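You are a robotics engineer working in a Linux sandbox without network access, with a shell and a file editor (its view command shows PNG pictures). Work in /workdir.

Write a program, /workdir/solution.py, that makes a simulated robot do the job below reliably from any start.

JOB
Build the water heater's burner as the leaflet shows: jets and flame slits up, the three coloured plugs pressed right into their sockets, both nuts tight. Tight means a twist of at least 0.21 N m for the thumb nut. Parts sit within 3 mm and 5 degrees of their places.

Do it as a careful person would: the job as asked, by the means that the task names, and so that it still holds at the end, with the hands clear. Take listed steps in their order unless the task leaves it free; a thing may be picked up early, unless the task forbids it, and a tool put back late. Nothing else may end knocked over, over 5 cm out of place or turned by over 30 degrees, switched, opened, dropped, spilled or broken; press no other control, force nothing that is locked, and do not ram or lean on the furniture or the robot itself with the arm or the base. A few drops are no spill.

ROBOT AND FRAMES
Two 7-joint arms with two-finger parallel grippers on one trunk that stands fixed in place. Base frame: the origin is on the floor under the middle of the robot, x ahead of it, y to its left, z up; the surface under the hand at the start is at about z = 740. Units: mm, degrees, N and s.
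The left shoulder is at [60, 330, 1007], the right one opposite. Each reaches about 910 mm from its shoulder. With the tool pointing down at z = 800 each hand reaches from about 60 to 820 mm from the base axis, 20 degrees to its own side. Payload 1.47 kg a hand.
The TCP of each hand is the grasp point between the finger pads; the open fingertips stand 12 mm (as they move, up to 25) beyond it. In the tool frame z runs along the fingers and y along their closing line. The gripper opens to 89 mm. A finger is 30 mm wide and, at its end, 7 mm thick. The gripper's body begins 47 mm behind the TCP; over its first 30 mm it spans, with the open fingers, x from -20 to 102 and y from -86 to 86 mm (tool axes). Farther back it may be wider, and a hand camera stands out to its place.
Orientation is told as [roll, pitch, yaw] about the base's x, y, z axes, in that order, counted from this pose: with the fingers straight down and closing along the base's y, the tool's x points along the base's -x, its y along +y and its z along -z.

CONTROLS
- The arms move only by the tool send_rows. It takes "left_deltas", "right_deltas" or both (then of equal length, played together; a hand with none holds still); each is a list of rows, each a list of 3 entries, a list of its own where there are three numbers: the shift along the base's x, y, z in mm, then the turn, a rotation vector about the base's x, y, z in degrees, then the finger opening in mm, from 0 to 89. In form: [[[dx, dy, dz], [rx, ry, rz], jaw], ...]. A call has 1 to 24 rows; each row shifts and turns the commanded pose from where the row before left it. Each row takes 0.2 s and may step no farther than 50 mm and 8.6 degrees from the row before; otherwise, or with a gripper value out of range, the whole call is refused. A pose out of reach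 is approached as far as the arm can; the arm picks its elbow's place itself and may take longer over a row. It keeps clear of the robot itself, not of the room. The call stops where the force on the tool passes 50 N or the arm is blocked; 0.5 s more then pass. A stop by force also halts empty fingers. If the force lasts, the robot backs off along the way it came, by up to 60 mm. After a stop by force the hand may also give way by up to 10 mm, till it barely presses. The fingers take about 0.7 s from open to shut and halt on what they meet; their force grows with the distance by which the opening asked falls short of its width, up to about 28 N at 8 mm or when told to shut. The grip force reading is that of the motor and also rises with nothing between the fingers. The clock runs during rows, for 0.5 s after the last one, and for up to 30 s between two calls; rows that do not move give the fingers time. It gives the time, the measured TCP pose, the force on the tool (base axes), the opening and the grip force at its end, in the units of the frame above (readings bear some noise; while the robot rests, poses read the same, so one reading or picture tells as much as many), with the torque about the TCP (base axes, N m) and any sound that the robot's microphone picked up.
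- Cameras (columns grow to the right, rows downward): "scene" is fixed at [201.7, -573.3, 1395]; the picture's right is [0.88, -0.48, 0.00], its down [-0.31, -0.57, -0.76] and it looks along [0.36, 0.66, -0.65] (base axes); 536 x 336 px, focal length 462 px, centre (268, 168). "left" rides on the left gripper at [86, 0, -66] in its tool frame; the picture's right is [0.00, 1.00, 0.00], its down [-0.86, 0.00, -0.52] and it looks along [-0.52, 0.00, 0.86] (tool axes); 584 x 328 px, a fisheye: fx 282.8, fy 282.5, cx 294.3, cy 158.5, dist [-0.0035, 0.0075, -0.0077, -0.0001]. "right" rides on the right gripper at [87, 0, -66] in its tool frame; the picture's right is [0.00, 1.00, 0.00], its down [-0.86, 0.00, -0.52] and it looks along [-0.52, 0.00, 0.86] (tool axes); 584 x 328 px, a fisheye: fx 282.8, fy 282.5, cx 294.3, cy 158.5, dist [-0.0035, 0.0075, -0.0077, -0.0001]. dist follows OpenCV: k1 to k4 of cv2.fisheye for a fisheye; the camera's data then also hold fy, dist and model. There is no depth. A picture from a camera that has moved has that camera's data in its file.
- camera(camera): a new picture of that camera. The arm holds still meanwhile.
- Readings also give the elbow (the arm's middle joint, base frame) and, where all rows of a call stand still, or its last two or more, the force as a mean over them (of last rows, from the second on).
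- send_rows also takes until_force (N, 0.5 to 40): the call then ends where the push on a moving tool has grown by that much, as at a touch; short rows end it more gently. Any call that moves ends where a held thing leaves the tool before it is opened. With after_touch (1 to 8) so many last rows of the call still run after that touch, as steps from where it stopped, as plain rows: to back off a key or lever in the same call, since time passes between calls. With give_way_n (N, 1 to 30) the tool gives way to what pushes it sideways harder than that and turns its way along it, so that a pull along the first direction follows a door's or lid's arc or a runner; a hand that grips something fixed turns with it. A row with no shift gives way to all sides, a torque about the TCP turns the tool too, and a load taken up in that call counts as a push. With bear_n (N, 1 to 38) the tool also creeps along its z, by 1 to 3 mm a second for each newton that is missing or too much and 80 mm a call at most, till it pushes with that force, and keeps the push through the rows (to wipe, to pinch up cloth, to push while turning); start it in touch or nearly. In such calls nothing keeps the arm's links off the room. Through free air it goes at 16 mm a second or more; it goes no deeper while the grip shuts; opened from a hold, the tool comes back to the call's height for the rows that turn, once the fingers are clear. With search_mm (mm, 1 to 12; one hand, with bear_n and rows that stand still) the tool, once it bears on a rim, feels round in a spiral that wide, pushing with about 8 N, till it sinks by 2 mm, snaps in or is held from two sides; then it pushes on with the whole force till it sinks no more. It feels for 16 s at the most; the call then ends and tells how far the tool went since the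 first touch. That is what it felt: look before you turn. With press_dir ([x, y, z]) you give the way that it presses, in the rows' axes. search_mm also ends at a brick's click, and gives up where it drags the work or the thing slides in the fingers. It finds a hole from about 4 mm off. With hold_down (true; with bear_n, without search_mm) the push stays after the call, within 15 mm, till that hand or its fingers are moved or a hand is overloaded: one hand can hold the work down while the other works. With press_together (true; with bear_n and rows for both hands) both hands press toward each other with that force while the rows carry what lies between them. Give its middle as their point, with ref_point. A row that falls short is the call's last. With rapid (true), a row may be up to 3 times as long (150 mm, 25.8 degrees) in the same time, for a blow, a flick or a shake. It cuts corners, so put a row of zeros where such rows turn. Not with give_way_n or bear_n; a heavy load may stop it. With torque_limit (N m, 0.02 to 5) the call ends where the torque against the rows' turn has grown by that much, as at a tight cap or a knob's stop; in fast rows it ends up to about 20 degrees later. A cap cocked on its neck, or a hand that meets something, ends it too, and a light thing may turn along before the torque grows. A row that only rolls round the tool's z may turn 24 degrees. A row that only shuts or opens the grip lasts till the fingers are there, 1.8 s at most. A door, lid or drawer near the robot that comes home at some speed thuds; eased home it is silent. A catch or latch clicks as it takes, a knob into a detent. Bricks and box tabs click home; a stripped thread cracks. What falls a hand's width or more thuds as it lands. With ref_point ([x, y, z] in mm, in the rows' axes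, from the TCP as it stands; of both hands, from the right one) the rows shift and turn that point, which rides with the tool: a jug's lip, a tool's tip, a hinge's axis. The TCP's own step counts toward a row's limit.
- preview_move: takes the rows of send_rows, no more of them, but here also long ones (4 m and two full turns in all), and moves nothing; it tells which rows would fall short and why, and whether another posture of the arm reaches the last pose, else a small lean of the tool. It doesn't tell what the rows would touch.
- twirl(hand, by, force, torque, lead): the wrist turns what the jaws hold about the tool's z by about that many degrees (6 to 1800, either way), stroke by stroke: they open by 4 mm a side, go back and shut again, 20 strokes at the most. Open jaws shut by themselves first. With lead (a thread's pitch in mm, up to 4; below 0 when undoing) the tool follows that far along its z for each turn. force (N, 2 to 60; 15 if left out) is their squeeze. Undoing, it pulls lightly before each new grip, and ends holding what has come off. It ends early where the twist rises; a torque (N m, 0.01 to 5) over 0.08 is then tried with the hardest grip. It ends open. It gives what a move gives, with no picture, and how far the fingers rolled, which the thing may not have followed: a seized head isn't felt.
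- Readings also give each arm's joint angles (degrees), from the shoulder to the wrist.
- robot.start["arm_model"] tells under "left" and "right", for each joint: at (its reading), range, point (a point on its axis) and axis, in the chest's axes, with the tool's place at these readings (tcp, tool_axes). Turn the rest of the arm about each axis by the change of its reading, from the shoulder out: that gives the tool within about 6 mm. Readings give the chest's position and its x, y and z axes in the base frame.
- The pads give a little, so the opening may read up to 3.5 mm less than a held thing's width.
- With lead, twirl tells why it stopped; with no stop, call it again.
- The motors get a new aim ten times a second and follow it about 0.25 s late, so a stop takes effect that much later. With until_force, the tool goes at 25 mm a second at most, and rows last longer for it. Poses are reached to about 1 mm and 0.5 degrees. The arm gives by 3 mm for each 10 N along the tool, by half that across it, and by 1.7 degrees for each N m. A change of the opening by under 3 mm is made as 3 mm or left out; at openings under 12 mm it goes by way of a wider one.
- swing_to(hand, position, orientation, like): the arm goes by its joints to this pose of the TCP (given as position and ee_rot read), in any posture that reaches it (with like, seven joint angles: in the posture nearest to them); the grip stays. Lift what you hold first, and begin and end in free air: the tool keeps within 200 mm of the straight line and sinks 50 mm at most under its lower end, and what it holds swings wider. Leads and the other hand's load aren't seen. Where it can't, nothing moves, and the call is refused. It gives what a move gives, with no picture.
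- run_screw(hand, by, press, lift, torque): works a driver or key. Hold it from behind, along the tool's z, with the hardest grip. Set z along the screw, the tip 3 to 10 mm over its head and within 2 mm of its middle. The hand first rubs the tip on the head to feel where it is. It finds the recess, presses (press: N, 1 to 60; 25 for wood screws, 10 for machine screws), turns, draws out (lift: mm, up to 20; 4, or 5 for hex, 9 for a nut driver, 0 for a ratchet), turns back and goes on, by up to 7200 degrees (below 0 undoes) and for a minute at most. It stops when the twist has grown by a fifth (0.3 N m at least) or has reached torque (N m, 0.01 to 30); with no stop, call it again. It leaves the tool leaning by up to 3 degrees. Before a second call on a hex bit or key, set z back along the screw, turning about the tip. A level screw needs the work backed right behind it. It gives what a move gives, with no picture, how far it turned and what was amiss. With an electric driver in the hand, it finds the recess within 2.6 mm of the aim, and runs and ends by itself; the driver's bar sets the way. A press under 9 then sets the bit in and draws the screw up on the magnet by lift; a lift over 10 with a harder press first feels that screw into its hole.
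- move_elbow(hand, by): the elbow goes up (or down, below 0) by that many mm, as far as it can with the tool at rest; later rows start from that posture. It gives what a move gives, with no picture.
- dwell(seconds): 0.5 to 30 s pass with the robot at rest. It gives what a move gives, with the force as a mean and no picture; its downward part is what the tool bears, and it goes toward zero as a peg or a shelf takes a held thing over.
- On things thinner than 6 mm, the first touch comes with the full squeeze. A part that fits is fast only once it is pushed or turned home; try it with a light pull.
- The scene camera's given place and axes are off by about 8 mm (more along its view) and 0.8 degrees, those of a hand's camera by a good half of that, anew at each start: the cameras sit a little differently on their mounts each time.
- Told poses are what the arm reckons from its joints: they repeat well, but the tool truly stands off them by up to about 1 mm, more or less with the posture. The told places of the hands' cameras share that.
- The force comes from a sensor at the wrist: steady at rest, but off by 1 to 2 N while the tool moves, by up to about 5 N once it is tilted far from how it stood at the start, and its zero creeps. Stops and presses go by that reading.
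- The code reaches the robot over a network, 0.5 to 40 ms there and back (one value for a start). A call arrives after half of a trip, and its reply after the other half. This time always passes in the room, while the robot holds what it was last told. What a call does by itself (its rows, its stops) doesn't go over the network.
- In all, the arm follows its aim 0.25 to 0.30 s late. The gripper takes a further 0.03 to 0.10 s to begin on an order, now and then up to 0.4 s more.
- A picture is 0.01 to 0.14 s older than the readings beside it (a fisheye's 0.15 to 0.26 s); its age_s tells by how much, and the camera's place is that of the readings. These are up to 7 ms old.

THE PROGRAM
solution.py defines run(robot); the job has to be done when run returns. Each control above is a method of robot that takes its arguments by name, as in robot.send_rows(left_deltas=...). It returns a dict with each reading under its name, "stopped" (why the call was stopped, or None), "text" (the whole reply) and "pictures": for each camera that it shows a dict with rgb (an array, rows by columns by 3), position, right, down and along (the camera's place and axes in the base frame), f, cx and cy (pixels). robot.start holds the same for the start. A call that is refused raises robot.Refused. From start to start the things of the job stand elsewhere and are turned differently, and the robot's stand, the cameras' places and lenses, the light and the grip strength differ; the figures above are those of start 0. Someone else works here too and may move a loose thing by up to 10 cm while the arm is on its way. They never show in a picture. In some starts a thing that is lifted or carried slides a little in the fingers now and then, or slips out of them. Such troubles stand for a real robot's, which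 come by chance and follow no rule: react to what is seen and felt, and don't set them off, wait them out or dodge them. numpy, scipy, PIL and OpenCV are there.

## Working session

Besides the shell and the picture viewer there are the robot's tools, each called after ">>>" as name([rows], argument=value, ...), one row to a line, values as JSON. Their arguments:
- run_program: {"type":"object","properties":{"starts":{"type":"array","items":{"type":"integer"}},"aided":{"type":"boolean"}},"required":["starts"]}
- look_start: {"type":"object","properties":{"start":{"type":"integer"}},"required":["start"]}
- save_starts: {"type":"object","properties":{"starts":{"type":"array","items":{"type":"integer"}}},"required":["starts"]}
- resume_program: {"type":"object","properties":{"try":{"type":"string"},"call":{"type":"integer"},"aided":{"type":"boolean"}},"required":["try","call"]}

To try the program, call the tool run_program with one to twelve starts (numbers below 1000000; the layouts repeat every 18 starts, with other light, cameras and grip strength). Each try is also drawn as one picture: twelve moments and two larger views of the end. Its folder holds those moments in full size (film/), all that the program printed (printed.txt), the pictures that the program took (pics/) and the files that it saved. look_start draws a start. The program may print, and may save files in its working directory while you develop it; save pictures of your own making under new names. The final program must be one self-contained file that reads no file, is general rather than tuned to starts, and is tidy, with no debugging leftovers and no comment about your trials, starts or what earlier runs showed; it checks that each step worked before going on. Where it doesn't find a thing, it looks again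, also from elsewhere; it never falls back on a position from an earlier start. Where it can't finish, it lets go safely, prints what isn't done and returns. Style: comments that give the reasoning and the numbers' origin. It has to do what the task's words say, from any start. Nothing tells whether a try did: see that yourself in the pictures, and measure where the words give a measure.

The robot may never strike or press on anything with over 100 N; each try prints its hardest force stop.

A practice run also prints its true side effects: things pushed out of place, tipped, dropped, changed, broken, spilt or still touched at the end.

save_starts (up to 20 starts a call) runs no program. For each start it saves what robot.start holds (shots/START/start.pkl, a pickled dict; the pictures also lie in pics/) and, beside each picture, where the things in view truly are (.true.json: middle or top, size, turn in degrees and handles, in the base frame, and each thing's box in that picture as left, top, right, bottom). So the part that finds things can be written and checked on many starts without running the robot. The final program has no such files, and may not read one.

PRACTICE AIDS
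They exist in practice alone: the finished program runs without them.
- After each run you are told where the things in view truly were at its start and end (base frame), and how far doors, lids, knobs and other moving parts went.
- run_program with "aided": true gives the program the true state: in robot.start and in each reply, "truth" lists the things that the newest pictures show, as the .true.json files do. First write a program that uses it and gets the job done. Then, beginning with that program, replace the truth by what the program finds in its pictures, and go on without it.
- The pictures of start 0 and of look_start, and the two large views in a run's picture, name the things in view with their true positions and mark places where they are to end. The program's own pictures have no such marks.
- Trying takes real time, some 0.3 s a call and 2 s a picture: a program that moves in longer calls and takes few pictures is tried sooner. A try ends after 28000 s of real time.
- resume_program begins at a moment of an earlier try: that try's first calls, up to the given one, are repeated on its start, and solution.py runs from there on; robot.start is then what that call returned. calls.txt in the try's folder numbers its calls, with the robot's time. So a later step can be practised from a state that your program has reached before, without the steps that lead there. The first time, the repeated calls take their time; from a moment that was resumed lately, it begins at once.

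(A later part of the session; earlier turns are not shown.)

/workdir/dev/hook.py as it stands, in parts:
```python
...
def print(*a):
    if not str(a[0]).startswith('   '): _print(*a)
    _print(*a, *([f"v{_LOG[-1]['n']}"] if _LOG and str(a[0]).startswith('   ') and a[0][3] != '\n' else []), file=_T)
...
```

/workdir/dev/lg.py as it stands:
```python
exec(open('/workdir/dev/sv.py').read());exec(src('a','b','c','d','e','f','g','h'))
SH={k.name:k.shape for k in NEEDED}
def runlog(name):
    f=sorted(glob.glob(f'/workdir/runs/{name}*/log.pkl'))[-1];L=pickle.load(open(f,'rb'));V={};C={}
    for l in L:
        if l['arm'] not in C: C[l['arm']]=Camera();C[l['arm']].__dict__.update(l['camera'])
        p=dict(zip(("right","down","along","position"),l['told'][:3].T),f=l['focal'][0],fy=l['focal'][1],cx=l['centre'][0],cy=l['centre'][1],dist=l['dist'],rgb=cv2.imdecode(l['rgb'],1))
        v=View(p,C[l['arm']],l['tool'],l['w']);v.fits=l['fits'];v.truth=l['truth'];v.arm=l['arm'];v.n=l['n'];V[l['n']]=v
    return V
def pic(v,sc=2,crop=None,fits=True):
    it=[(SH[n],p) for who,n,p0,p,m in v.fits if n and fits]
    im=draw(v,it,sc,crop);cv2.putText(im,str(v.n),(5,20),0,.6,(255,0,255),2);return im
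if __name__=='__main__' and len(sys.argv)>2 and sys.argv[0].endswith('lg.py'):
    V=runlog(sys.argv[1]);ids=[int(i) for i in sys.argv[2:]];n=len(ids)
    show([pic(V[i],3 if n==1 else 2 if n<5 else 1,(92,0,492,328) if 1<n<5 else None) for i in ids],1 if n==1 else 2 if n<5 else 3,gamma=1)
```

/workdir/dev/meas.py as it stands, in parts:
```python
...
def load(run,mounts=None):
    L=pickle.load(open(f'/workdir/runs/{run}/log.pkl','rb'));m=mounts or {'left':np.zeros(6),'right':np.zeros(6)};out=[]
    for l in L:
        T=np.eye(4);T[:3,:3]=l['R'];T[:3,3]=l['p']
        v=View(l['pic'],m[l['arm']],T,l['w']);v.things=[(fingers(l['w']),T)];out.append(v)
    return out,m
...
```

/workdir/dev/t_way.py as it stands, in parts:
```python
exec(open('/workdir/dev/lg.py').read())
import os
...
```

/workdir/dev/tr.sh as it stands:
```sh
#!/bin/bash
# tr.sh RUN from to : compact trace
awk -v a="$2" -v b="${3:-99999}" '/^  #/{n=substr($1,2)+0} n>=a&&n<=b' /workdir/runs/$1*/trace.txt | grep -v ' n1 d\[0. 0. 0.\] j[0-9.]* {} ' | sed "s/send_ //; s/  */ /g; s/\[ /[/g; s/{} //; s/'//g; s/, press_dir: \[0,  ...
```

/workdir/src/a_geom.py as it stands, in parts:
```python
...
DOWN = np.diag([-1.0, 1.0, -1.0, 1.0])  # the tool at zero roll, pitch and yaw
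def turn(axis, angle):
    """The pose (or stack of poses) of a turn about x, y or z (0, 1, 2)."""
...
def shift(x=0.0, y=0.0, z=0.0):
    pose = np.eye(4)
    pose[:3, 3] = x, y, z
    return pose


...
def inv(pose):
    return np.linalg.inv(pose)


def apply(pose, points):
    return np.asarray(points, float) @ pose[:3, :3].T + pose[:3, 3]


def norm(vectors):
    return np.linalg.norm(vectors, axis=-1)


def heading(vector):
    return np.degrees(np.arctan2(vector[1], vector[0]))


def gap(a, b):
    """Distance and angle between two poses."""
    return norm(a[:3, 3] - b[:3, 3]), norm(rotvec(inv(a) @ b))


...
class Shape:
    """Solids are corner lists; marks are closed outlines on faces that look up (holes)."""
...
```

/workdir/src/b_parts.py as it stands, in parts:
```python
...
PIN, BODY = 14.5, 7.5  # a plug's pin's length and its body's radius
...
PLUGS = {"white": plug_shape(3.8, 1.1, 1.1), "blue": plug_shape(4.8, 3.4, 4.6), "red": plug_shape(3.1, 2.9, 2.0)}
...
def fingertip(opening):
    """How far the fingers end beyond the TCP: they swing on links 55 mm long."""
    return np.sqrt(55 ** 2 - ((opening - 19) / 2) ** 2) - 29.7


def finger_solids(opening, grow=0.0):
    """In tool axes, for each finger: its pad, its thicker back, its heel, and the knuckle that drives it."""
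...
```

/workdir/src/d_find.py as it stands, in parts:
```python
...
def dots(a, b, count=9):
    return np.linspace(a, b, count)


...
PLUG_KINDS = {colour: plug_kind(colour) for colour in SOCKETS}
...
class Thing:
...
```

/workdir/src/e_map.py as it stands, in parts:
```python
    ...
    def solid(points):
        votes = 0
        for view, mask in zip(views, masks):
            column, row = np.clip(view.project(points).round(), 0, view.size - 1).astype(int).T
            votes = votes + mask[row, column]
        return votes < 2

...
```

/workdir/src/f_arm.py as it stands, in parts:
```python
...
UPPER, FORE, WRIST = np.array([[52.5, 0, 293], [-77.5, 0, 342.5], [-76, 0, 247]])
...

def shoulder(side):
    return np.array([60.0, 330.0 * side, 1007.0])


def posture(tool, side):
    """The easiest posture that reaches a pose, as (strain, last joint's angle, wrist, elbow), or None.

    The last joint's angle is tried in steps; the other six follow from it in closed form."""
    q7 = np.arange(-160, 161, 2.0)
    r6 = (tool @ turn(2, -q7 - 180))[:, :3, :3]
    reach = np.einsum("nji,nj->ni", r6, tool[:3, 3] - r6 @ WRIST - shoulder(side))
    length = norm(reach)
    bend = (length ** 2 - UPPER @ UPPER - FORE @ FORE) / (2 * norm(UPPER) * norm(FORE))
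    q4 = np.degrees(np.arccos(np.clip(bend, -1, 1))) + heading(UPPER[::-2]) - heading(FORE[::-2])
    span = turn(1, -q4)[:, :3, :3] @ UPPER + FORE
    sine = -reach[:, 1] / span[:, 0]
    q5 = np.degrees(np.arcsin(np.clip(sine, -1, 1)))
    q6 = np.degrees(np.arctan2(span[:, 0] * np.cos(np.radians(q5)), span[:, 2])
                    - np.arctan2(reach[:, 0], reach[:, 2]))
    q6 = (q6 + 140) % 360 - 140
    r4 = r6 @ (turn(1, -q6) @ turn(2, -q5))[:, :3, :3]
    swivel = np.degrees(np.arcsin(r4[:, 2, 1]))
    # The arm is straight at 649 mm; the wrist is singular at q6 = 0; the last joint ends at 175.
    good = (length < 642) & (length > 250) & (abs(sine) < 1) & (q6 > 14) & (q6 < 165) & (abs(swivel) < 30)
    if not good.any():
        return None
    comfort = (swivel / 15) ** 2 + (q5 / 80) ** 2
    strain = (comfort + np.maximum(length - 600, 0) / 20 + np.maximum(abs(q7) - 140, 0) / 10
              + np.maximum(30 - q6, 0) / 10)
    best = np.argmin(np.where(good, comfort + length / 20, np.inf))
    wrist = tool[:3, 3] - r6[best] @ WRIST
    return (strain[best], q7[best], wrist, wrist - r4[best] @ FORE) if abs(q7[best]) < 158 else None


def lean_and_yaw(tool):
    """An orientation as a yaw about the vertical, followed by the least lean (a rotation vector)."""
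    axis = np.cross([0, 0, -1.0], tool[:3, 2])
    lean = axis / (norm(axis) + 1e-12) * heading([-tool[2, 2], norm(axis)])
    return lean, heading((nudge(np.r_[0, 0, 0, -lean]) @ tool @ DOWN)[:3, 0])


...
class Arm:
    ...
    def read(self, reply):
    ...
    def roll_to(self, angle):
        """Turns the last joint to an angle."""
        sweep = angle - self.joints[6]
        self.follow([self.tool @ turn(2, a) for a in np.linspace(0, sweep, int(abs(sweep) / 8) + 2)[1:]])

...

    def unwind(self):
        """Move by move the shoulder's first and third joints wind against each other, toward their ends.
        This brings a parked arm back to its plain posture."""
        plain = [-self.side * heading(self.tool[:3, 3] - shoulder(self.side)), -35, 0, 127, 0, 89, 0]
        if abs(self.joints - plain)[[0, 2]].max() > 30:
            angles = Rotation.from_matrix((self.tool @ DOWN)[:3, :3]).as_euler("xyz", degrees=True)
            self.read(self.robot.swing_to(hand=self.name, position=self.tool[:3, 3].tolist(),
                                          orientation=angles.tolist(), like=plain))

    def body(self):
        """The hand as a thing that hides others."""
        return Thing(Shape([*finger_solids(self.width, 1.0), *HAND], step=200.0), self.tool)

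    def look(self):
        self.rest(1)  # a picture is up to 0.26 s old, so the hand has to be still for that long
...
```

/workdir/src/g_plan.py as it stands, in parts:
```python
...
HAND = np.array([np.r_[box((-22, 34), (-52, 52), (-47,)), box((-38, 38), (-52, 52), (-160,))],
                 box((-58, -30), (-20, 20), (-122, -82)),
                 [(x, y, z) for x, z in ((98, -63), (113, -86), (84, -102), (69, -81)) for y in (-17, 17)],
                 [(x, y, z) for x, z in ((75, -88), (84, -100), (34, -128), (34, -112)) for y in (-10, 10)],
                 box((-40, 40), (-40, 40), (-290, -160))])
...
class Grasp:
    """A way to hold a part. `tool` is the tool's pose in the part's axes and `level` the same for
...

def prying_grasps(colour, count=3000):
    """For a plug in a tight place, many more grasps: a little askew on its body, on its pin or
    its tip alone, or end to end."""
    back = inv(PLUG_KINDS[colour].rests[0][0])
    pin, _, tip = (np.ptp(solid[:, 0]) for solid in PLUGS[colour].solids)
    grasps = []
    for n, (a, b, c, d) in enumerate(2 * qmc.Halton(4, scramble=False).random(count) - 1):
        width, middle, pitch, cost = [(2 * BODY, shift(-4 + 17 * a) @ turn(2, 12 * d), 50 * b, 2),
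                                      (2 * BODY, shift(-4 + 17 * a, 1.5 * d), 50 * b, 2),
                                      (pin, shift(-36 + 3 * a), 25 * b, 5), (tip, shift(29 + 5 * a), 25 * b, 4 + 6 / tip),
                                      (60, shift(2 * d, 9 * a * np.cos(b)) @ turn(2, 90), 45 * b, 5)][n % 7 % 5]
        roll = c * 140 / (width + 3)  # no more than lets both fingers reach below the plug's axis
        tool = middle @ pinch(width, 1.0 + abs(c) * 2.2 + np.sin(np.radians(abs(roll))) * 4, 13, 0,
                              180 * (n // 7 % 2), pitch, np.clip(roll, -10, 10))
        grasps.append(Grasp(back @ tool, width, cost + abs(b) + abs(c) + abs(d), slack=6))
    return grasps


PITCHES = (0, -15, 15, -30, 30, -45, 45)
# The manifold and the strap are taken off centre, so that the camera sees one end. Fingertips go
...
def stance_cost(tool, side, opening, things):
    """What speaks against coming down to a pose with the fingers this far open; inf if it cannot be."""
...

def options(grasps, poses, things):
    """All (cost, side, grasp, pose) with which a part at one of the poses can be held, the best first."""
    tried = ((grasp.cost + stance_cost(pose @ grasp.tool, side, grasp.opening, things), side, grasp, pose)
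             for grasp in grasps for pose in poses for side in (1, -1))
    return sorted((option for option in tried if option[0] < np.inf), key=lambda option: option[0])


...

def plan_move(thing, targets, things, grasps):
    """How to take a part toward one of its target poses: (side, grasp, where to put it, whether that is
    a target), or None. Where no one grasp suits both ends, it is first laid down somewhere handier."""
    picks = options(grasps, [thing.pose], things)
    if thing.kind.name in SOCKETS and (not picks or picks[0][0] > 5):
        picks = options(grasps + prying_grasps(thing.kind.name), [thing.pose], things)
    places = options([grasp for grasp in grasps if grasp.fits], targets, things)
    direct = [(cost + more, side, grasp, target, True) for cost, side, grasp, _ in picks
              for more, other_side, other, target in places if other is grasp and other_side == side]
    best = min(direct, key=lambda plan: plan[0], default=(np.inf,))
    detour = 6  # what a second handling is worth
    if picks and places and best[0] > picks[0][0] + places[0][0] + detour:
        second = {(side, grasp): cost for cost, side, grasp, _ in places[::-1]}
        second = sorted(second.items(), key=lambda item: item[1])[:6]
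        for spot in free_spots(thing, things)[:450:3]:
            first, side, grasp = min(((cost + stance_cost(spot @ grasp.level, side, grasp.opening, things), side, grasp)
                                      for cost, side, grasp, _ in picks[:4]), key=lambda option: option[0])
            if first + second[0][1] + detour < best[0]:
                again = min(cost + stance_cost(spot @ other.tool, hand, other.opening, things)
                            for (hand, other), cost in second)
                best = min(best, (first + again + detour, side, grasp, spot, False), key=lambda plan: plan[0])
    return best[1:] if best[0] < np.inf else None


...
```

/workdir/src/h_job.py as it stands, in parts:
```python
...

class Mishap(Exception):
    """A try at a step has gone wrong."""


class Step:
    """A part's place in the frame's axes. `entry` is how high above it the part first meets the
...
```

>>> run_program(starts=[8,11], aided=true)

```text
start 8: the program ran to its end; ended at 34 s after 707 calls; force stops 0; side effects: none; picture: runs/024_start8/film.png
truly, at the start (base frame, mm): burner frame middle [469.0, -94.0, 794.0], turned -173.0 degrees; jet manifold middle [644.0, -32.0, 753.0], turned -87.0 degrees; burner bar middle [465.0, 229.0, 775.0], turned -84.0 degrees; burner bar middle [469.0, 196.0, 775.0], turned -84.0 degrees; burner bar middle [472.0, 162.0, 775.0], turned -84.0 degrees; burner bar middle [547.0, -259.0, 775.0], turned -92.0 degrees; burner bar middle [546.0, -293.0, 775.0], turned -92.0 degrees; burner bar middle [545.0, -327.0, 775.0], turned -92.0 degrees; clamp strap middle [734.0, -39.0, 756.0], turned -94.0 degrees; thumb nut middle [674.0, 182.0, 747.0], turned -30.0 degrees; thumb nut middle [589.0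, 109.0, 747.0], turned 90.0 degrees; pilot nozzle middle [464.0, -232.0, 747.0], turned -79.0 degrees; spark plug middle [676.0, -187.0, 747.0], turned -73.0 degrees; flame probe middle [721.0, -264.0, 747.0], turned 149.0 degrees; slotted block middle [469.0, 196.0, 751.0], turned -84.0 degrees; vinegar bottle middle [448.0, 310.0, 793.0], turned -90.0 degrees
truly, at the end (base frame, mm): burner frame middle [469.0, -94.0, 794.0], turned -173.0 degrees; jet manifold middle [644.0, -32.0, 753.0], turned -87.0 degrees; burner bar middle [465.0, 229.0, 775.0], turned -84.0 degrees; burner bar middle [469.0, 196.0, 775.0], turned -84.0 degrees; burner bar middle [472.0, 162.0, 775.0], turned -84.0 degrees; burner bar middle [547.0, -259.0, 775.0], turned -92.0 degrees; burner bar middle [546.0, -293.0, 775.0], turned -92.0 degrees; burner bar middle [545.0, -327.0, 775.0], turned -92.0 degrees; clamp strap middle [734.0, -39.0, 756.0], turned -94.0 degrees; thumb nut middle [674.0, 182.0, 747.0], turned -30.0 degrees; thumb nut middle [589.0, 109.0, 747.0], turned 90.0 degrees; pilot nozzle middle [464.0, -232.0, 747.0], turned -79.0 degrees; spark plug middle [676.0, -187.0, 747.0], turned -73.0 degrees; flame probe middle [721.0, -264.0, 747.0], turned 149.0 degrees; cruet handle middle [543.0, 475.0, 826.0], turned 90.0 degrees; cruet stand middle [398.0, 475.0, 756.0], turned -90.0 degrees

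start 11: the program ran to its end; ended at 20 s after 705 calls; force stops 0; side effects: none; picture: runs/024_start11/film.png
truly, at the start (base frame, mm): burner frame middle [456.0, -40.0, 794.0], turned -28.0 degrees; jet manifold middle [641.0, 19.0, 753.0], turned -88.0 degrees; burner bar middle [538.0, 186.0, 775.0], turned -90.0 degrees; burner bar middle [538.0, 152.0, 775.0], turned -90.0 degrees; burner bar middle [537.0, 118.0, 775.0], turned -90.0 degrees; burner bar middle [517.0, -217.0, 775.0], turned -63.0 degrees; burner bar middle [532.0, -247.0, 775.0], turned -63.0 degrees; burner bar middle [547.0, -277.0, 775.0], turned -63.0 degrees; clamp strap middle [741.0, -50.0, 756.0], turned -90.0 degrees; thumb nut middle [498.0, 243.0, 747.0], turned 126.0 degrees; thumb nut middle [566.0, 257.0, 747.0], turned 50.0 degrees; pilot nozzle middle [691.0, -130.0, 747.0], turned -43.0 degrees; spark plug middle [655.0, -175.0, 747.0], turned 137.0 degrees; flame probe middle [741.0, -254.0, 747.0], turned -67.0 degrees; vinegar bottle middle [448.0, 310.0, 793.0], turned -90.0 degrees; resin cartridge middle [503.0, -479.0, 787.0], turned 90.0 degrees
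truly, at the end (base frame, mm): burner frame middle [456.0, -40.0, 794.0], turned -28.0 degrees; jet manifold middle [641.0, 19.0, 753.0], turned -88.0 degrees; burner bar middle [538.0, 186.0, 775.0], turned -90.0 degrees; burner bar middle [538.0, 152.0, 775.0], turned -90.0 degrees; burner bar middle [537.0, 118.0, 775.0], turned -90.0 degrees; burner bar middle [517.0, -217.0, 775.0], turned -63.0 degrees; burner bar middle [532.0, -247.0, 775.0], turned -63.0 degrees; burner bar middle [547.0, -277.0, 775.0], turned -63.0 degrees; clamp strap middle [741.0, -50.0, 756.0], turned -90.0 degrees; thumb nut middle [498.0, 243.0, 747.0], turned 126.0 degrees; thumb nut middle [566.0, 257.0, 747.0], turned 50.0 degrees; pilot nozzle middle [691.0, -130.0, 747.0], turned -43.0 degrees; spark plug middle [655.0, -175.0, 747.0], turned 137.0 degrees; flame probe middle [741.0, -254.0, 747.0], turned -67.0 degrees; cruet handle middle [543.0, 475.0, 826.0], turned 90.0 degrees; cruet stand middle [398.0, 475.0, 756.0], turned -90.0 degrees
```

```bash
cd /workdir && export OPENBLAS_NUM_THREADS=1 && cat > /tmp/t2.py <<'E'
exec(open('/workdir/dev/lg.py').read())
import re,collections
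D=sum((pickle.load(open(f,'rb')) for f in glob.glob('runs/024*/prev.pkl')),[])
c=collections.Counter(re.sub(r'[-\d.]+','N',t)[:260] for *_,t in D)
for k,v in c.most_common(14): print(v,k)
E
python3 /tmp/t2.py
```

```text
1358 every row is in reach
24 right hand would fall short: row N (row N: the arm is stretched; short by N mm and N degrees; no clear posture reaches the last pose from here; it does with the tool turned by [N, N, N] degrees about the base axes)
14 left hand would fall short: row N (row N: the arm is stretched; short by N mm and N degrees; no clear posture reaches the last pose from here; it does with the tool turned by [N, N, N] degrees about the base axes)
1 right hand would fall short: row N (row N: the arm is stretched; short by N mm and N degrees; no clear posture reaches the last pose from here)
1 right hand would fall short: row N, N (row N: the arm would meet the other arm; short by N mm and N degrees; no clear posture reaches the last pose from here; it does with the tool turned by [N, N, N] degrees about the base axes)
1 left hand would fall short: row N (row N: the arm would meet the other arm; short by N mm and N degrees; no clear posture reaches the last pose from here; it does with the tool turned by [N, N, N] degrees about the base axes)
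1 right hand would fall short: row N (row N: the arm would meet the other arm; short by N mm and N degrees; no clear posture reaches the last pose from here; it does with the tool turned by [N, N, N] degrees about the base axes)
```

```bash
cd /workdir && export OPENBLAS_NUM_THREADS=1 && cat dev/kin.py | head -40; cat > /tmp/t2.py <<'E'
exec(open('/workdir/dev/lg.py').read())
import re,collections
D=sum((pickle.load(open(f,'rb')) for f in glob.glob('runs/024*/prev.pkl')),[])
rows=[]
for side,tool,n,t in D:
    r=posture(tool,side);k='ok' if 'every' in t else 'other' if 'other arm' in t else 'str'
    if r is None: rows.append((k,None));continue
    w=r[2]*[1,side,1];rows.append((k,r[0],r[1],norm(r[2]-shoulder(side)),norm(r[2]-shoulder(-side)),w,r[3]*[1,side,1],tool[:3,3]*[1,side,1],t))
print(collections.Counter((r[0],r[1] is None) for r in rows))
R=[r for r in rows if r[1] is not None]
for r in sorted(R,key=lambda r:r[4])[:14]: print(r[0],round(r[4]),r[5].round(),r[6].round(),r[7].round(),r[2])
print([(round(r[3]),r[5].round()) for r in R if r[0]!='ok'])
E
python3 /tmp/t2.py
```

```text
import numpy as np
from scipy.spatial.transform import Rotation as Rot
def rot(axis,deg):
    a=np.radians(np.asarray(deg,float));c,s=np.cos(a),np.sin(a)
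    i,j=((1,2),(2,0),(0,1))[axis]
    R=np.zeros(a.shape+(3,3));R[...,axis,axis]=1
    R[...,i,i]=R[...,j,j]=c;R[...,j,i]=s;R[...,i,j]=-s
    return R
UP=np.array([52.5,0,293.]);FORE=np.array([-77.5,0,342.5]);HAND=np.array([-76,0,247.])
LIM=np.array([[-175,175],[-116,118],[-175,175],[-3,181],[-175,175],[-95,178],[-175,175.]])
def fk(q,side):
    s=-side
    q=np.array(q)*[s,1,s,1,s,1,s]
    S=np.array([60,330*side,1007.])
    R3=rot(2,q[0])@rot(1,q[1])@rot(2,q[2]);E=S+R3@UP
    R4=R3@rot(1,q[3]);W=E+R4@FORE
    R6=R4@rot(2,q[4])@rot(1,q[5]);P=W+R6@HAND
    return P,R6@rot(2,q[6]+180),E,W
def ik_all(p,R,side):
    S=np.array([60,330*side,1007.])
    q7=np.arange(-174,175,2.)
    R6=R@rot(2,-q7-180);W=p-R6@HAND
    u=np.einsum('nji,nj->ni',R6,W-S);L=np.linalg.norm(u,axis=1)
    a,b=np.linalg.norm(UP),np.linalg.norm(FORE)
    c=(L*L-a*a-b*b)/(2*a*b)
    q4=np.degrees(np.arccos(np.clip(c,-1,1))+np.arctan2(UP[0],UP[2])-np.arctan2(FORE[0],FORE[2]))
    m=rot(1,-q4)@UP+FORE
    s5=-u[:,1]/m[:,0];ok=(abs(c)<1)&(abs(s5)<1)
    out=[]
    for sg in (1,-1):
        q5=np.degrees(np.arctan2(s5,sg*np.sqrt(np.clip(1-s5*s5,0,1))))
        q6=np.degrees(np.arctan2(m[:,0]*np.cos(np.radians(q5)),m[:,2])-np.arctan2(u[:,0],u[:,2]));q6=(q6+140)%360-140
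        R3=R6@rot(1,-q6)@rot(2,-q5)@rot(1,-q4);E=S+R3@UP
        for t in (1,-1):
            q2=t*np.degrees(np.arccos(np.clip(R3[:,2,2],-1,1)))
            q1=np.degrees(np.arctan2(t*R3[:,1,2],t*R3[:,0,2]));q3=np.degrees(np.arctan2(t*R3[:,2,1],-t*R3[:,2,0]))
            q=np.stack([q1,q2,q3,q4,q5,q6,q7],1)*[-side,1,-side,1,-side,1,-side]
            out.append(np.c_[q,E,L][ok])
    o=np.concatenate(out)
    return o[((o[:,:7]>LIM[:,0]+3)&(o[:,:7]<LIM[:,1]-3)).all(1)]
Counter({('ok', False): 1243, ('ok', True): 115, ('str', True): 39, ('other', False): 3})
ok 173 [ 208. -241. 1020.] [ 117.   73. 1146.] [ 326. -200.  793.] -104.0
ok 175 [ 213. -248. 1028.] [ 128.   73. 1141.] [ 326. -178.  806.] 84.0
ok 178 [ 203. -261. 1087.] [ 119.   75. 1149.] [ 306. -215.  855.] 22.0
ok 181 [ 219. -244. 1007.] [ 128.   70. 1135.] [ 374. -234.  800.] 26.0
other 194 [ 182. -179. 1007.] [ 100.  105. 1197.] [ 332. -176.  796.] -116.0
ok 200 [ 238. -241. 1025.] [ 133.   74. 1140.] [ 344. -123.  821.] -66.0
ok 204 [ 182. -206. 1115.] [ 100.  121. 1215.] [ 351. -226.  921.] -144.0
ok 207 [ 204. -199. 1079.] [ 107.  113. 1206.] [ 353. -148.  874.] -58.0
ok 220 [ 251. -236. 1061.] [ 144.   85. 1154.] [ 314. -326.  827.] -110.0
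ok 225 [ 195. -196. 1127.] [ 108.  130. 1222.] [ 323. -145.  908.] -44.0
other 226 [ 156. -143. 1089.] [  80.  160. 1250.] [ 317. -241.  912.] 146.0
ok 229 [ 268. -255. 1068.] [ 149.   71. 1124.] [ 309. -274.  814.] 140.0
ok 235 [ 245. -221. 1104.] [ 136.  103. 1184.] [ 314. -309.  871.] -48.0
ok 238 [ 245. -180. 1012.] [ 126.  101. 1185.] [ 370. -226.  791.] 24.0
[(523, array([ 182., -179., 1007.])), (495, array([ 203., -138., 1079.])), (490, array([ 156., -143., 1089.]))]
```

```bash
cd /workdir && export OPENBLAS_NUM_THREADS=1 && cat >> /tmp/t2.py <<'E'
sys.path.insert(0,'dev');import kin
for q in ([59,39,20,86,-41,97,144],[67,33,9,92,-35,93,146],[42,36,41,99,-67,88,138],[48,32,24,97,-51,70,73]):
    P,Rr,E,W=kin.fk(q,-1);T=np.eye(4);T[:3,:3]=Rr;T[:3,3]=P;r=posture(T,-1);print(P.round(),W.round(),E.round(),r and r[2].round(),apply(T,[86,0,-66]).round())
for r in sorted(R,key=lambda r:r[5][0])[:24]: print(r[0],round(r[4]),r[5].round(),r[7].round(),r[2])
# reach: least wrist distance over q7 for stretched and ok
def minlen(tool,side):
    q7=np.arange(-174,175,2.0);r6=(tool@turn(2,-q7-180))[:,:3,:3]
    L=norm(tool[:3,3]-r6@WRIST-shoulder(side));return L.min(),q7[L.argmin()]
for k in ('ok','str'):
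    print(k,sorted((round(minlen(tool,side)[0]),int(minlen(tool,side)[1])) for side,tool,n,t in D if posture(tool,side) is None and ('every' in t)==(k=='ok')))
E
python3 /tmp/t2.py | tail -31
```

```text
[(523, array([ 182., -179., 1007.])), (495, array([ 203., -138., 1079.])), (490, array([ 156., -143., 1089.]))]
[321.  97. 866.] [ 220.  194. 1083.] [ 159. -130. 1204.] [ 213.  194. 1080.] [333.  92. 974.]
[312.  81. 878.] [ 208.  177. 1094.] [ 132. -140. 1224.] [ 203.  177. 1092.] [318.  71. 985.]
[360. 128. 880.] [ 204.  155. 1084.] [ 189. -168. 1221.] [ 196.  152. 1078.] [365. 122. 988.]
[387. 143. 864.] [ 263.  140. 1091.] [ 175. -170. 1230.] [ 255.  139. 1086.] [425. 198. 949.]
ok 318 [152. -26. 992.] [ 300. -111.  798.] 90.0
other 226 [ 156. -143. 1089.] [ 317. -241.  912.] 146.0
ok 396 [ 173.   41. 1089.] [330. -17. 892.] -18.0
ok 245 [ 182. -127. 1069.] [ 338. -151.  865.] 60.0
ok 204 [ 182. -206. 1115.] [ 351. -226.  921.] -144.0
other 194 [ 182. -179. 1007.] [ 332. -176.  796.] -116.0
ok 269 [ 185.  -91. 1012.] [340. -63. 808.] -132.0
ok 357 [ 188.  -25. 1141.] [312. -52. 916.] -14.0
ok 405 [ 190.   50. 1060.] [351.  49. 858.] -102.0
ok 310 [ 193.  -62. 1087.] [ 344. -151.  897.] 146.0
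ok 225 [ 195. -196. 1127.] [ 323. -145.  908.] -44.0
ok 359 [ 197.  -13. 1101.] [ 328. -108.  900.] 46.0
ok 281 [ 199.  -98. 1085.] [ 305. -244.  900.] 126.0
ok 301 [ 202.  -97. 1135.] [ 320. -102.  905.] 80.0
ok 269 [ 202. -119. 1093.] [ 322. -143.  865.] -70.0
ok 178 [ 203. -261. 1087.] [ 306. -215.  855.] 22.0
other 250 [ 203. -138. 1079.] [ 322. -283.  901.] -48.0
ok 207 [ 204. -199. 1079.] [ 353. -148.  874.] -58.0
ok 476 [ 207.  110. 1114.] [333.  48. 898.] 38.0
ok 302 [ 207. -106. 1147.] [343. -96. 927.] -30.0
ok 397 [208.  37. 988.] [350.  -2. 775.] 144.0
ok 374 [ 208.    9. 1056.] [329. -66. 841.] -28.0
ok 173 [ 208. -241. 1020.] [ 326. -200.  793.] -104.0
ok 474 [ 210.  116. 1061.] [305.  17. 842.] 140.0
ok [(219, 14), (258, 156), (361, -130), (387, -130), (466, -78), (492, 138), (495, -160), (576, -28), (585, -174), (594, 158), (596, 172), (625, -170), (642, -102), (642, -52), (642, 136), (643, -152), (643, -108), (643, -58), (643, -52), (643, 6), (643, 6), (643, 14), (643, 22), (643, 24), (643, 98), (644, -96), (644, -94), (644, -82), (644, -70), (644, -40), (644, -34), (644, 58), (644, 66), (644, 70), (644, 90), (644, 98), (644, 150), (645, -118), (645, -104), (645, -80), (645, -78), (645, -64), (645, -58), (645, -36), (645, -20), (645, -10), (645, 112), (646, -56), (646, -40), (646, -32), (646, 18), (646, 30), (646, 50), (646, 94), (646, 104), (646, 114), (646, 120), (646, 124), (646, 148), (647, -144), (647, -140), (647, -116), (647, -114), (647, -46), (647, 8), (647, 28), (647, 46), (647, 58), (648, -130), (648, -118), (648, -48), (648, -12), (648, 44), (648, 48), (648, 122), (648, 124), (648, 150), (649, -116), (649, -62), (649, -44), (649, -24), (649, -20), (649, -6), (649, 32), (649, 50), (649, 70), (649, 74), (650, -140), (650, -96), (650, -86), (650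, -76), (650, -22), (650, 28), (650, 32), (650, 50), (650, 54), (650, 60), (650, 124), (651, -132), (651, -102), (651, -80), (651, 10), (651, 12), (651, 60), (651, 64), (651, 74), (651, 80), (651, 132), (652, -150), (652, -58), (652, 60), (653, -132), (653, -28), (653, 42), (653, 104)]
str [(651, -122), (651, 146), (652, -112), (652, -18), (652, 70), (652, 104), (653, -2), (653, 2), (653, 14), (653, 122), (654, -146), (654, -136), (654, -72), (654, -64), (654, -48), (654, 18), (654, 64), (654, 118), (654, 126), (654, 140), (655, -132), (655, -130), (655, -82), (655, -66), (655, -66), (655, -52), (655, -28), (655, 14), (655, 20), (655, 26), (655, 28), (655, 28), (655, 78), (655, 96), (655, 118), (656, -152), (656, -136), (656, -4), (656, 100)]
```

```bash
cd /workdir && dev/tr.sh 023_start5 495 521 420 | grep -A1 "twirl\|touch" | cut -c1-520; grep -h -A1 twirl runs/023*/trace.txt | grep -v "^  #\|^--" | sed 's/[0-9.-]\+/N/g' | sort | uniq -c | sort -rn | cut -c1-420; grep -h "twirl" runs/023*/trace.txt | sed 's/.* w[0-9.]* //; s/ q\[.*//' | sort | uniq -c; grep -h heard runs/023*/trace.txt | sed 's/[0-9.-]\+/N/g' | sort | uniq -c | sort -rn | cut -c1-200
```

```text
 touch 9.0 v496
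 #504 l n1 d[0. 0. 3.] j0.0 -> p[316.7 -139.3 876.9] F[0.1 -0.2 -1.4] T[0.03, 0.02, -0.01] w26.0 
--
 touch 12.3 v496
 #508 l n1 d[0. 0. 3.] j0.0 -> p[318.3 -139.5 880. ] F[0.3 0.3 -1.2] T[-0.04, 0.04, 0.0] w26.0 
--
 touch 8.6 v496
 #514 l twirl n0 d j {hand: left, by: 1800, force: 20, torque: 0.3, lead: 1.0} -> p[316. -138.8 870.9] F[0.5 0. -1.2] T[0.0, 0.08, 0.0] w39.3 q[6 37 65 107 -39 62 -170]
 fingers rolled: 1000.0 | strokes: 7
 #515 l twirl n0 d j {hand: left, by: 1800, force: 20, torque: 0.3, lead: 1.0} -> p[315.3 -139.2 869.4] F[0. -0.2 -0.8] T[0.03, -0.02, -0.01] w39.3 q[11 31 58 108 -32 58 -164]
 fingers rolled: 890.0 | strokes: 6
 #516 l twirl n0 d j {hand: left, by: 1800, force: 20, torque: 0.3, lead: 1.0} -> p[316.1 -138. 869.2] F[-0.1 -0.3 -0.8] T[0.04, -0.02, 0.0] w39.3 the twist at the wrist rose to the torque asked for q[26 22 38 110 -18 53 -65]
 fingers rolled: 297.0 | strokes: 4 | stopped: the twist at the wrist rose to the torque asked for
     14       fingers rolled: N | strokes: N
      7       fingers rolled: N | strokes: N | stopped: the twist at the wrist rose to the torque asked for
     14 
      7 the twist at the wrist rose to the torque asked for
     14       heard: snap
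      1       heard: thud
```

```bash
cd /workdir && for s in 4 5 6 9; do grep -A1 "twirl" runs/023_start$s/trace.txt | grep -v '^--' | sed 's/.*-> p/p/; s/  */ /g' | paste - - | sed 's/F.*q\[/q[/; s/stopped.*/STOP/' | cut -c1-150; done; grep -B3 -A4 thud runs/023*/trace.txt | cut -c1-250; dev/tr.sh 023_start5 497 513 200
```

```text
p[ 403.4 -183.5 867.9] q[ 18 46 53 84 -38 67 -165]	 fingers rolled: 980.0 | strokes: 6
p[ 403.4 -183.7 865.3] q[ 22 44 47 84 -34 66 -156]	 fingers rolled: 890.0 | strokes: 6
p[ 403.8 -183.6 865.4] q[ 29 39 36 85 -25 63 -99]	 fingers rolled: 323.0 | strokes: 4 | STOP
p[ 619. -114.7 864.8] q[-108 -68 96 86 66 86 150]	 fingers rolled: 1080.0 | strokes: 7
p[ 618.6 -114.1 862. ] q[-108 -68 96 86 67 86 150]	 fingers rolled: 900.0 | strokes: 6
p[ 619.3 -114.2 861.3] q[-113 -51 115 88 47 72 -39]	 fingers rolled: 220.0 | strokes: 4 | STOP
p[ 316. -138.8 870.9] q[ 6 37 65 107 -39 62 -170]	 fingers rolled: 1000.0 | strokes: 7
p[ 315.3 -139.2 869.4] q[ 11 31 58 108 -32 58 -164]	 fingers rolled: 890.0 | strokes: 6
p[ 316.1 -138. 869.2] q[ 26 22 38 110 -18 53 -65]	 fingers rolled: 297.0 | strokes: 4 | STOP
p[525.7 -53.6 865.9] q[ 5 40 44 89 -29 63 -161]	 fingers rolled: 1140.0 | strokes: 7
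p[524.7 -52.5 862.6] q[ 5 40 44 89 -29 63 -162]	 fingers rolled: 900.0 | strokes: 6
p[525.3 -52.9 861.5] q[ 15 35 30 90 -19 60 -90]	 fingers rolled: 146.0 | strokes: 3 | STOP
p[587.7 167.4 864.7] q[ -25 30 48 105 -27 55 -175]	 fingers rolled: 1020.0 | strokes: 7
p[587.9 167.4 862.8] q[ -25 30 49 105 -26 55 -175]	 fingers rolled: 900.0 | strokes: 6
p[586.8 168.1 861.2] q[ 0 22 19 107 -8 50 -35]	 fingers rolled: 246.0 | strokes: 4 | STOP
p[589.5 -58.1 867.6] q[ 11 49 39 70 -29 69 -159]	 fingers rolled: 1020.0 | strokes: 7
p[589.2 -58.6 864.4] q[ 12 48 38 71 -29 69 -159]	 fingers rolled: 900.0 | strokes: 6
p[589.7 -58.5 864. ] q[ 27 44 14 71 -11 66 -32]	 fingers rolled: 271.0 | strokes: 4 | STOP
p[623.1 13.8 867. ] q[ 1 47 42 75 -32 68 -164]	 fingers rolled: 1200.0 | strokes: 7
p[622.9 13.7 865.7] q[ 3 45 38 76 -28 66 -157]	 fingers rolled: 890.0 | strokes: 6
p[622.5 13.3 865.9] q[ 11 42 25 76 -18 64 -90]	 fingers rolled: 85.0 | strokes: 3 | STOP
runs/023_start4/trace.txt-  tru thumb nut in tool [ 1.  -0.2 21.5] size [28.0, 28.0, 14.0]
runs/023_start4/trace.txt-   held [-0.1  0.1  0.5] 0.65 [-0.3  0.1  0.6] 0.5 0.66 v557
runs/023_start4/trace.txt-  #558 r send_ n10 d[   3.4 -203.4   95.6] j0.0 {} -> p[617.  -43.6 890.6] F[-0.3  0.  -0.3] T[0.0, -0.06, 0.0] w0.0 the held thing left the tool; the commanded pose is now the measured one
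runs/023_start4/trace.txt:      heard: thud
runs/023_start4/trace.txt-thumb nut 2: the hand was stopped on its way (stopped in row 7 (right hand): the held thing left the tool; the
runs/023_start4/trace.txt-  #559 r send_ n3 d[0. 0. 0.] j0.0 {} -> p[617.  -43.4 890.7] F[-0.1  0.1  0.2] T[0.0, -0.03, 0.0] w0.0 
runs/023_start4/trace.txt-  #560 r send_ n16 d[-337.  -476.6  209.3] j0.0 {} -> p[ 279.3 -520.1 1100. ] F[-0.5  0.   0.2] T[0.01, -0.09, -0.01] w0.0  q[-58 -37  11 126   7  89  -9]
runs/023_start4/trace.txt-  #561 l send_ n11 d[ 30.  -70.3 -50.7] j89.0 {} -> p[ 309.9  449.1 1048.8] F[ 0.1 -0.4  0.3] T[0.04, 0.04, 0.03] w89.0 
 #497 l n1 d[0.3 -0. -5.6] j0.0 -> p[317.6 -139.6 878.2] F[0. 0.2 -1. ] T[-0.02, -0.01, 0.01] w26.0 
 #498 l n3 d[-0.5 0. 0.2] j0.0 -> p[317.1 -139.8 878.1] F[0.2 0. -1. ] T[0.0, 0.04, -0.01] w26.0 
 #499 l n3 d[-0.2 0.1 0.3] j0.0 -> p[316.1 -139.7 879. ] F[0.3 0. -1.4] T[0.0, 0.06, 0.01] w26.0 
 #500 l n3 d[0.3 0.1 -0.6] j0.0 -> p[317.4 -139.8 877.6] F[0.4 0. -0.9] T[-0.01, 0.06, 0.0] w26.0 
 #501 l n3 d[-0.4 0.1 0.8] j0.0 -> p[316.1 -139.4 878.5] F[0.3 0. -1.3] T[-0.01, 0.06, 0.01] w26.0 
 #502 l n3 d[0.3 -0.1 -0.1] j0.0 -> p[316.4 -139.1 878.2] F[0.4 -0.2 -1.1] T[0.04, 0.07, 0.0] w26.0 
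 #503 l n12 d[0. 0. -16.5] j0.0 {until_force: 7} -> p[316.5 -139.2 873.7] F[0.5 0.1 -1. ] T[0.0, 0.02, -0.01] w26.0 the force on the tool changed by as much as was asked; the commanded pose n
 touch 9.0 v496
 #504 l n1 d[0. 0. 3.] j0.0 -> p[316.7 -139.3 876.9] F[0.1 -0.2 -1.4] T[0.03, 0.02, -0.01] w26.0 
 #505 l n3 d[0.7 -0.2 1.5] j0.0 -> p[317.3 -139.3 878.1] F[0. 0. -0.9] T[0.0, 0.0, 0.0] w26.0 
 #506 l n3 d[0.2 -0.1 0.3] j0.0 -> p[317.9 -139.7 878.5] F[0.3 -0.1 -1.1] T[0.02, 0.06, -0.01] w26.0 
 #507 l n12 d[0. 0. -16.8] j0.0 {until_force: 7} -> p[316.9 -139.4 877. ] F[0. 0.4 -0.9] T[0.05, 0.05, 0.0] w26.0 the force on the tool changed by as much as was asked; the commanded pose n
 touch 12.3 v496
 #508 l n1 d[0. 0. 3.] j0.0 -> p[318.3 -139.5 880. ] F[0.3 0.3 -1.2] T[-0.04, 0.04, 0.0] w26.0 
 #509 l n3 d[-0.8 0.7 -1.6] j0.0 -> p[317.1 -139.4 878.6] F[0.5 0. -1.3] T[0.0, 0.08, 0.0] w26.0 
 #510 l n3 d[0.1 0.4 -0.2] j0.0 -> p[316.8 -139. 878. ] F[0.2 0. -1. ] T[0.01, 0.03, 0.01] w26.0 
 #511 l n3 d[0.2 0.2 0.4] j0.0 -> p[317.4 -138. 878.8] F[-0.2 -0.2 -1.2] T[0.03, -0.02, 0.0] w26.0 
 #512 l n3 d[-0.1 -0.3 -0.4] j0.0 -> p[317.4 -138.5 878.9] F[0.3 0.3 -1. ] T[-0.05, 0.04, 0.0] w26.0 
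 #513 l n12 d[0. 0. -17.2] j0.0 {until_force: 7} -> p[316.5 -138.9 873.3] F[0.3 0.1 0. ] T[0.02, 0.1, -0.01] w26.0 the force on the tool changed by as much as was asked; the commanded pose n
 touch 8.6 v496
```

```bash
cd /workdir && for s in 4 5 6 9; do awk '/^thumb nut 1$/{f=1} f' runs/023_start$s/trace.txt | grep -B1 "touch\|held \[\|fit check_frame" | grep -v "^--\| n1 d\[0. 0. 0.\]" | sed 's/  */ /g; s/.*-> p/p/; s/F\[.*//; s/size.*//; s/ fit check_frame frame//; s/moved.*at/at/; s/tru thumb nut in tool/T/; s/held \(\[[^]]*\]\).*/H\1/' | tr '\n' ' ' | sed 's/touch \([0-9.]*\) v[0-9]*/touch \1\n/g' | sed 's/.*\(T \[.*T \[\)/\1/'; echo; done
```

```text
T [-0.7 0.9 20.8]   H[0.2 0.2 1.6]  v[526] match 0.63 at [ 510.9 -149.9 740.9]  T [-1.4 0.1 21.6]   H[0.1 0.3 1.4]  v[529] match 0.65 at [ 510.5 -149.8 741.1] p[ 402.7 -183.7 870.1]   touch 6.6
T [ 1.3 -0.4 20. ]   H[-0.3 -0.1 0.4]  v[633] match 0.60 at [ 511.3 -148.2 739.1]  T [ 1.4 -0.2 19.3]   H[-0.2 0.1 0.7]  v[636] match 0.63 at [ 511.2 -148.9 739.7] p[ 618.8 -115.2 867.7]   touch 4.9
  v[648] match 0.60 at [ 511.8 -148.2 739.7] 
T [ 0.6 -0. 22.7]   H[-0.5 -0.4 -1.5]  v[493] match 0.59 at [420.9 -96.9 739.5]  T [ 0.6 -0.3 22. ]   H[-0.5 -0.3 -1.4]  v[496] match 0.57 at [420.6 -97.1 739.5] p[ 316.5 -139.2 873.7]   touch 9.0
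 p[ 316.9 -139.4 877. ]   touch 12.3
 p[ 316.5 -138.9 873.3]   touch 8.6
T [-0.6 0.3 20. ]   H[ 0.2 -0.1 1.8]  v[555] match 0.55 at [420.5 -95.6 739.5]  T [-0.6 -0. 19.8]   H[ 0.2 -0. 2.1]  v[558] match 0.62 at [420.4 -96. 739.8] p[525.4 -52.9 868.4]   touch 6.8
  v[575] match 0.52 at [419.9 -96. 739. ] 
T [-0.3 -0.1 20.3]   H[ 0.5 -0.1 1.7]  v[577] match 0.46 at [589.1 54.8 739.8]  T [-0.9 0.3 19.4]   H[ 0.5 -0.3 1.9]  v[580] match 0.43 at [589. 54.8 740. ] p[588.3 167.2 868.4]   touch 6.5
T [-0.1 0.5 20.7]   H[-0.1 -0.1 1.2]  v[608] match 0.47 at [588.6 54.3 739.5]  T [-0.1 0.2 20. ]   H[ 0. -0.3 1. ]  v[611] match 0.48 at [589.1 54.1 739.6] p[589.1 -58.5 869.4]   touch 7.0
  v[627] match 0.40 at [588.4 55. 739.6] 
T [-0.5 -0.3 21. ]   H[0.2 0.3 0.8]  v[775] match 0.67 at [623.4 -99.4 739.9]  T [-0.2 0.5 20.8]   H[0.1 0.3 0.5]  v[778] match 0.70 at [622.7 -99.4 740.1] p[622.6 13.7 870.4]   touch 6.9
  v[791] match 0.60 at [623.1 -98.3 739.8] 
```

```bash
cd /workdir && cp -r src /tmp/src_023 && python3 - <<'E'
import re
def sub(f,a,b):
    s=open(f).read(); assert s.count(a)==1,(f,a,s.count(a)); open(f,'w').write(s.replace(a,b))
f='src/f_arm.py'
s=open(f).read()
i,j=s.index('    q7 = np.arange(-160, 161, 2.0)'),s.index('def lean_and_yaw')
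s=s[:i]+'''    q7 = np.arange(-168, 169, 2.0)
    r6 = (tool @ turn(2, -q7 - 180))[:, :3, :3]
    wrist = tool[:3, 3] - r6 @ WRIST
    reach = np.einsum("nji,nj->ni", r6, wrist - shoulder(side))
    length, apart = norm(reach), norm(wrist - shoulder(-side))
    bend = (length ** 2 - UPPER @ UPPER - FORE @ FORE) / (2 * norm(UPPER) * norm(FORE))
    q4 = np.degrees(np.arccos(np.clip(bend, -1, 1))) + heading(UPPER[::-2]) - heading(FORE[::-2])
    span = turn(1, -q4)[:, :3, :3] @ UPPER + FORE
    sine = -reach[:, 1] / span[:, 0]
    q5 = np.degrees(np.arcsin(np.clip(sine, -1, 1)))
    q6 = np.degrees(np.arctan2(span[:, 0] * np.cos(np.radians(q5)), span[:, 2])
                    - np.arctan2(reach[:, 0], reach[:, 2]))
    q6 = (q6 + 140) % 360 - 140
    r4 = r6 @ (turn(1, -q6) @ turn(2, -q5))[:, :3, :3]
    swivel = np.degrees(np.arcsin(r4[:, 2, 1]))
    # The arm is straight at 649 mm; the wrist is singular at q6 = 0; the last joint ends at 175; within
    # 250 mm of the other shoulder the wrist meets the other arm. The strain rises steeply toward these.
    good = (length < 648) & (length > 250) & (abs(sine) < 1) & (q6 > 12) & (q6 < 165) & (abs(swivel) < 35) & (apart > 250)
    comfort = (swivel / 15) ** 2 + (q5 / 80) ** 2
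    strain = (comfort + np.interp(length, (600, 640, 648), (0, 2, 12)) + np.interp(abs(q7), (140, 156, 166), (0, 1.6, 12))
              + np.interp(q6, (12, 16, 30), (8, 1.4, 0)) + np.interp(apart, (250, 290, 330), (12, 2, 0)))
    best = np.argmin(np.where(good, comfort + length / 20, np.inf))
    if not good[best] or abs(q7[best]) > 166:
        return None
    return strain[best], q7[best], wrist[best], wrist[best] - r4[best] @ FORE


'''+s[j:]
open(f,'w').write(s)
sub(f,'''        """Turns the last joint to an angle."""
        sweep = angle - self.joints[6]
''','''        """Turns the last joint to an angle; the left arm's counts the other way round."""
        sweep = self.side * (self.joints[6] - angle)
''')
sub(f,'''    def body(self):
        """The hand as a thing that hides others."""
        return Thing(Shape([*finger_solids(self.width, 1.0), *HAND], step=200.0), self.tool)

''','')
sub(f,'''    def unwind(self):
        """Move by move the shoulder's first and third joints wind against each other, toward their ends.
        This brings a parked arm back to its plain posture."""
        plain = [-self.side * heading(self.tool[:3, 3] - shoulder(self.side)), -35, 0, 127, 0, 89, 0]
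        if abs(self.joints - plain)[[0, 2]].max() > 30:
            angles = Rotation.from_matrix((self.tool @ DOWN)[:3, :3]).as_euler("xyz", degrees=True)
            self.read(self.robot.swing_to(hand=self.name, position=self.tool[:3, 3].tolist(),
                                          orientation=angles.tolist(), like=plain))
''','''    def unwind(self, goal):
        """Move by move the shoulder's first and third joints wind against each other, toward their ends.
        This swings the arm to a pose near its shoulder, in the plain posture that it has there."""
        plain = [-self.side * float(heading(goal[:3, 3] - shoulder(self.side))), -35, 0, 127, 0, 89, 0]
        if abs(self.joints - plain)[[0, 2]].max() > 30 or max(gap(self.tool, goal)) > 6:
            angles = Rotation.from_matrix((goal @ DOWN)[:3, :3]).as_euler("xyz", degrees=True)
            try:
                self.read(self.robot.swing_to(hand=self.name, position=goal[:3, 3].tolist(),
                                              orientation=angles.tolist(), like=plain))
            except self.robot.Refused as refusal:
                raise Mishap("the arm cannot be drawn back") from refusal

    def twirl(self, by):
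        """Turns a nut on its stud (M6, 1 mm a turn); returns by how much, and whether it came tight.
        The task asks for 0.21 N m; 0.3 leaves room for the error of the reading."""
        reply = self.robot.twirl(hand=self.name, by=by, force=20, torque=0.3, lead=float(np.sign(by)))
        self.read(reply)
        return abs(reply["fingers rolled"]), "rose to the torque" in reply["text"]
''')
sub(f,'''def shoulder(side):''','''class Mishap(Exception):
    """A try at a step has gone wrong."""


def shoulder(side):''')

f='src/g_plan.py'
s=open(f).read()
i,j=s.index('def prying_grasps'),s.index('PITCHES = ')
s=s[:i]+'''def prying_grasps(colour, count=4000):
    """For a plug in a tight place, many more grasps: a little askew on its body, on its pin or
    its tip alone, or end to end. Each reaches as deep past the plug's axis as the table allows."""
    lying = PLUG_KINDS[colour].rests[0][0]
    pin, _, tip = (np.ptp(solid[:, 0]) for solid in PLUGS[colour].solids)
    grasps = []
    for n, (a, b, c, d, e) in enumerate(2 * qmc.Halton(5, scramble=False).random(count) - 1):
        # Width, point on the plug's axis, point on the pads, yaw, roll, shift to one finger, and cost.
        width, along, spot, yaw, roll, aside, cost = [
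            (2 * BODY, 10 + 8 * a, 12 * e, 12 * d, 13 * c, 0, 1), (2 * BODY, 10 + 8 * a, 12 * e, 0, 13 * c, 1.5 * d, 1),
            (pin, -12 + a, 12 * e, 0, 13 * c, 0, 4), (tip, 40 + 3 * a, 12 * e, 0, 13 * c, 0, 3 + 6 / tip),
            (60, 15.4, 12 * e, 90, 0, 2 * d, 4)][n % 7 % 5]
        tool = (shift(*apply(lying, [0, 0, along])) @ turn(2, yaw + 180 * (n // 7 % 2)) @ turn(0, roll) @ turn(1, 50 * b)
                @ DOWN @ shift(-spot, aside, -fingertip(width)))
        bite = (apply(tool, [finger_solids(width), finger_solids(width + 6)])[..., 2].min() - 1) / -tool[2, 2]
        tool = inv(lying) @ tool @ shift(z=bite)
        body = apply(inv(tool), dots((0, 0, -1), (0, 0, 24)))
        beside = width >= 2 * BODY or (abs(body[:, 0]) > 16).all()  # fingers on a thin end must miss the body
        if bite > 2.5 and beside:
            grasps.append(Grasp(tool, width, cost + 20 / min(bite, 15 - abs(spot)) ** 2 + abs(b) + abs(d), slack=6))
    return grasps


'''+s[j:]
open(f,'w').write(s)
sub(f,'''def options(grasps, poses, things):
    """All (cost, side, grasp, pose) with which a part at one of the poses can be held, the best first."""
    tried = ((grasp.cost + stance_cost(pose @ grasp.tool, side, grasp.opening, things), side, grasp, pose)
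             for grasp in grasps for pose in poses for side in (1, -1))
''','''def options(grasps, poses, things, misses):
    """All (cost, side, grasp, pose) with which a part at one of the poses can be held, the best first.
    `misses` are the (side, tool) that have gone wrong; whatever is like one of them costs more."""

    def cost(side, grasp, tool):
        alike = sum(side == hand and max(gap(tool, missed)) < 30 for hand, missed in misses)
        return grasp.cost + 3 * alike + stance_cost(tool, side, grasp.opening, things)

    tried = ((cost(side, grasp, pose @ grasp.tool), side, grasp, pose) for grasp in grasps for pose in poses for side in (1, -1))
''')
sub(f,'def plan_move(thing, targets, things, grasps):','def plan_move(thing, targets, things, grasps, misses):')
sub(f,'picks = options(grasps, [thing.pose], things)','picks = options(grasps, [thing.pose], things, misses)')
sub(f,'[thing.pose], things)\n    places','[thing.pose], things, misses)\n    places')
sub(f,'if grasp.fits], targets, things)','if grasp.fits], targets, things, misses)')
E
cat dev/t_plan.py; grep -n "fingers rolled" -r runs/022*/printed.txt | head -2; grep -rn "rolled" dev/*.py | head
```

```text
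exec(open('dev/sv.py').read());exec(src('a','b','c','d','e','f','g'))
def desc(T):
    l,y=lean_and_yaw(T);return 'lean%d yaw%d'%(round(norm(l)),y)
for s in map(int,sys.argv[1:]):
    W=load_things(s);F=[t for t in W if t.kind is FRAMES][0].pose;t0=time.time();o=[]
    of=lambda k:[t for t in W if t.kind is k]
    steps=[(of(MANIFOLDS)[0],[F@shift(z=FLOOR)@turn(2,a) for a in(0,180)])]
    steps+=[(of(PLUG_KINDS[c])[0],[F@shift(x,SOCKET_Y,SOCKET_TOP)@turn(2,a) for a in range(0,360,20)]) for c,(x,_) in SOCKETS.items()]
    steps+=[(b,[F@shift(x,0,SLOT_BOTTOM)@turn(2,a) for a in(90,270)]) for b,x in zip(sorted(of(BARS),key=lambda b:abs(b.pose[1,3])),SLOTS)]
    steps+=[(of(STRAPS)[0],[F@shift(z=POST_TOP)@turn(2,a) for a in(0,180)])]
    steps+=[(n,[F@shift(x*STUD_X,0,POST_TOP+9)@turn(2,a) for a in range(0,360,45)]) for n,x in zip(of(NUTS),(-1,1))]
    for th,tg in steps:
        for k in range(3):
            oth=[t for t in W if t is not th];p=plan_move(th,tg,oth,GRASPS[th.kind])
            if p is None:
                g=GRASPS[th.kind];o.append('FAIL %s at %s picks %d places %d'%(th.kind.name,th.pose[:2,3].round(),len(options(g,[th.pose],oth)),len(options([x for x in g if x.fits],tg,oth))));th.pose=tg[0];break
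            side,g,P,fin=p;A,B=th.pose@g.tool,P@(g.tool if fin else g.level);c=[clearance(Q,side,g.opening,oth,lift_way(Q))[0] for Q in (A,B)]
            A,B=[shift(*lift_way(Q))@Q for Q in (A,B)];w1=plan_way(shift(280,520*side,1100)@turn(2,180+40*side)@DOWN,A,side,g.opening,W);w2=plan_way(A,B,side,g.width,oth,apply(inv(g.tool),th.shape.corners))
            if w1 is None or w2 is None: o.append('NOWAY %s %d%d'%(th.kind.name,w1 is None,w2 is None))
            if c[0]<3 or (not fin and th.kind.name in SOCKETS and g.cost>2):
                o.append('%s%s %s %s c%.0f/%.0f'%(th.kind.name[:5],'' if fin else '>%d'%g.width,'LR'[side<0],desc(th.pose@g.tool).split()[0][4:],*c))
            th.pose=P
            if fin: break
    print(s,'%.0fs'%(time.time()-t0),' | '.join(o),flush=True)
```

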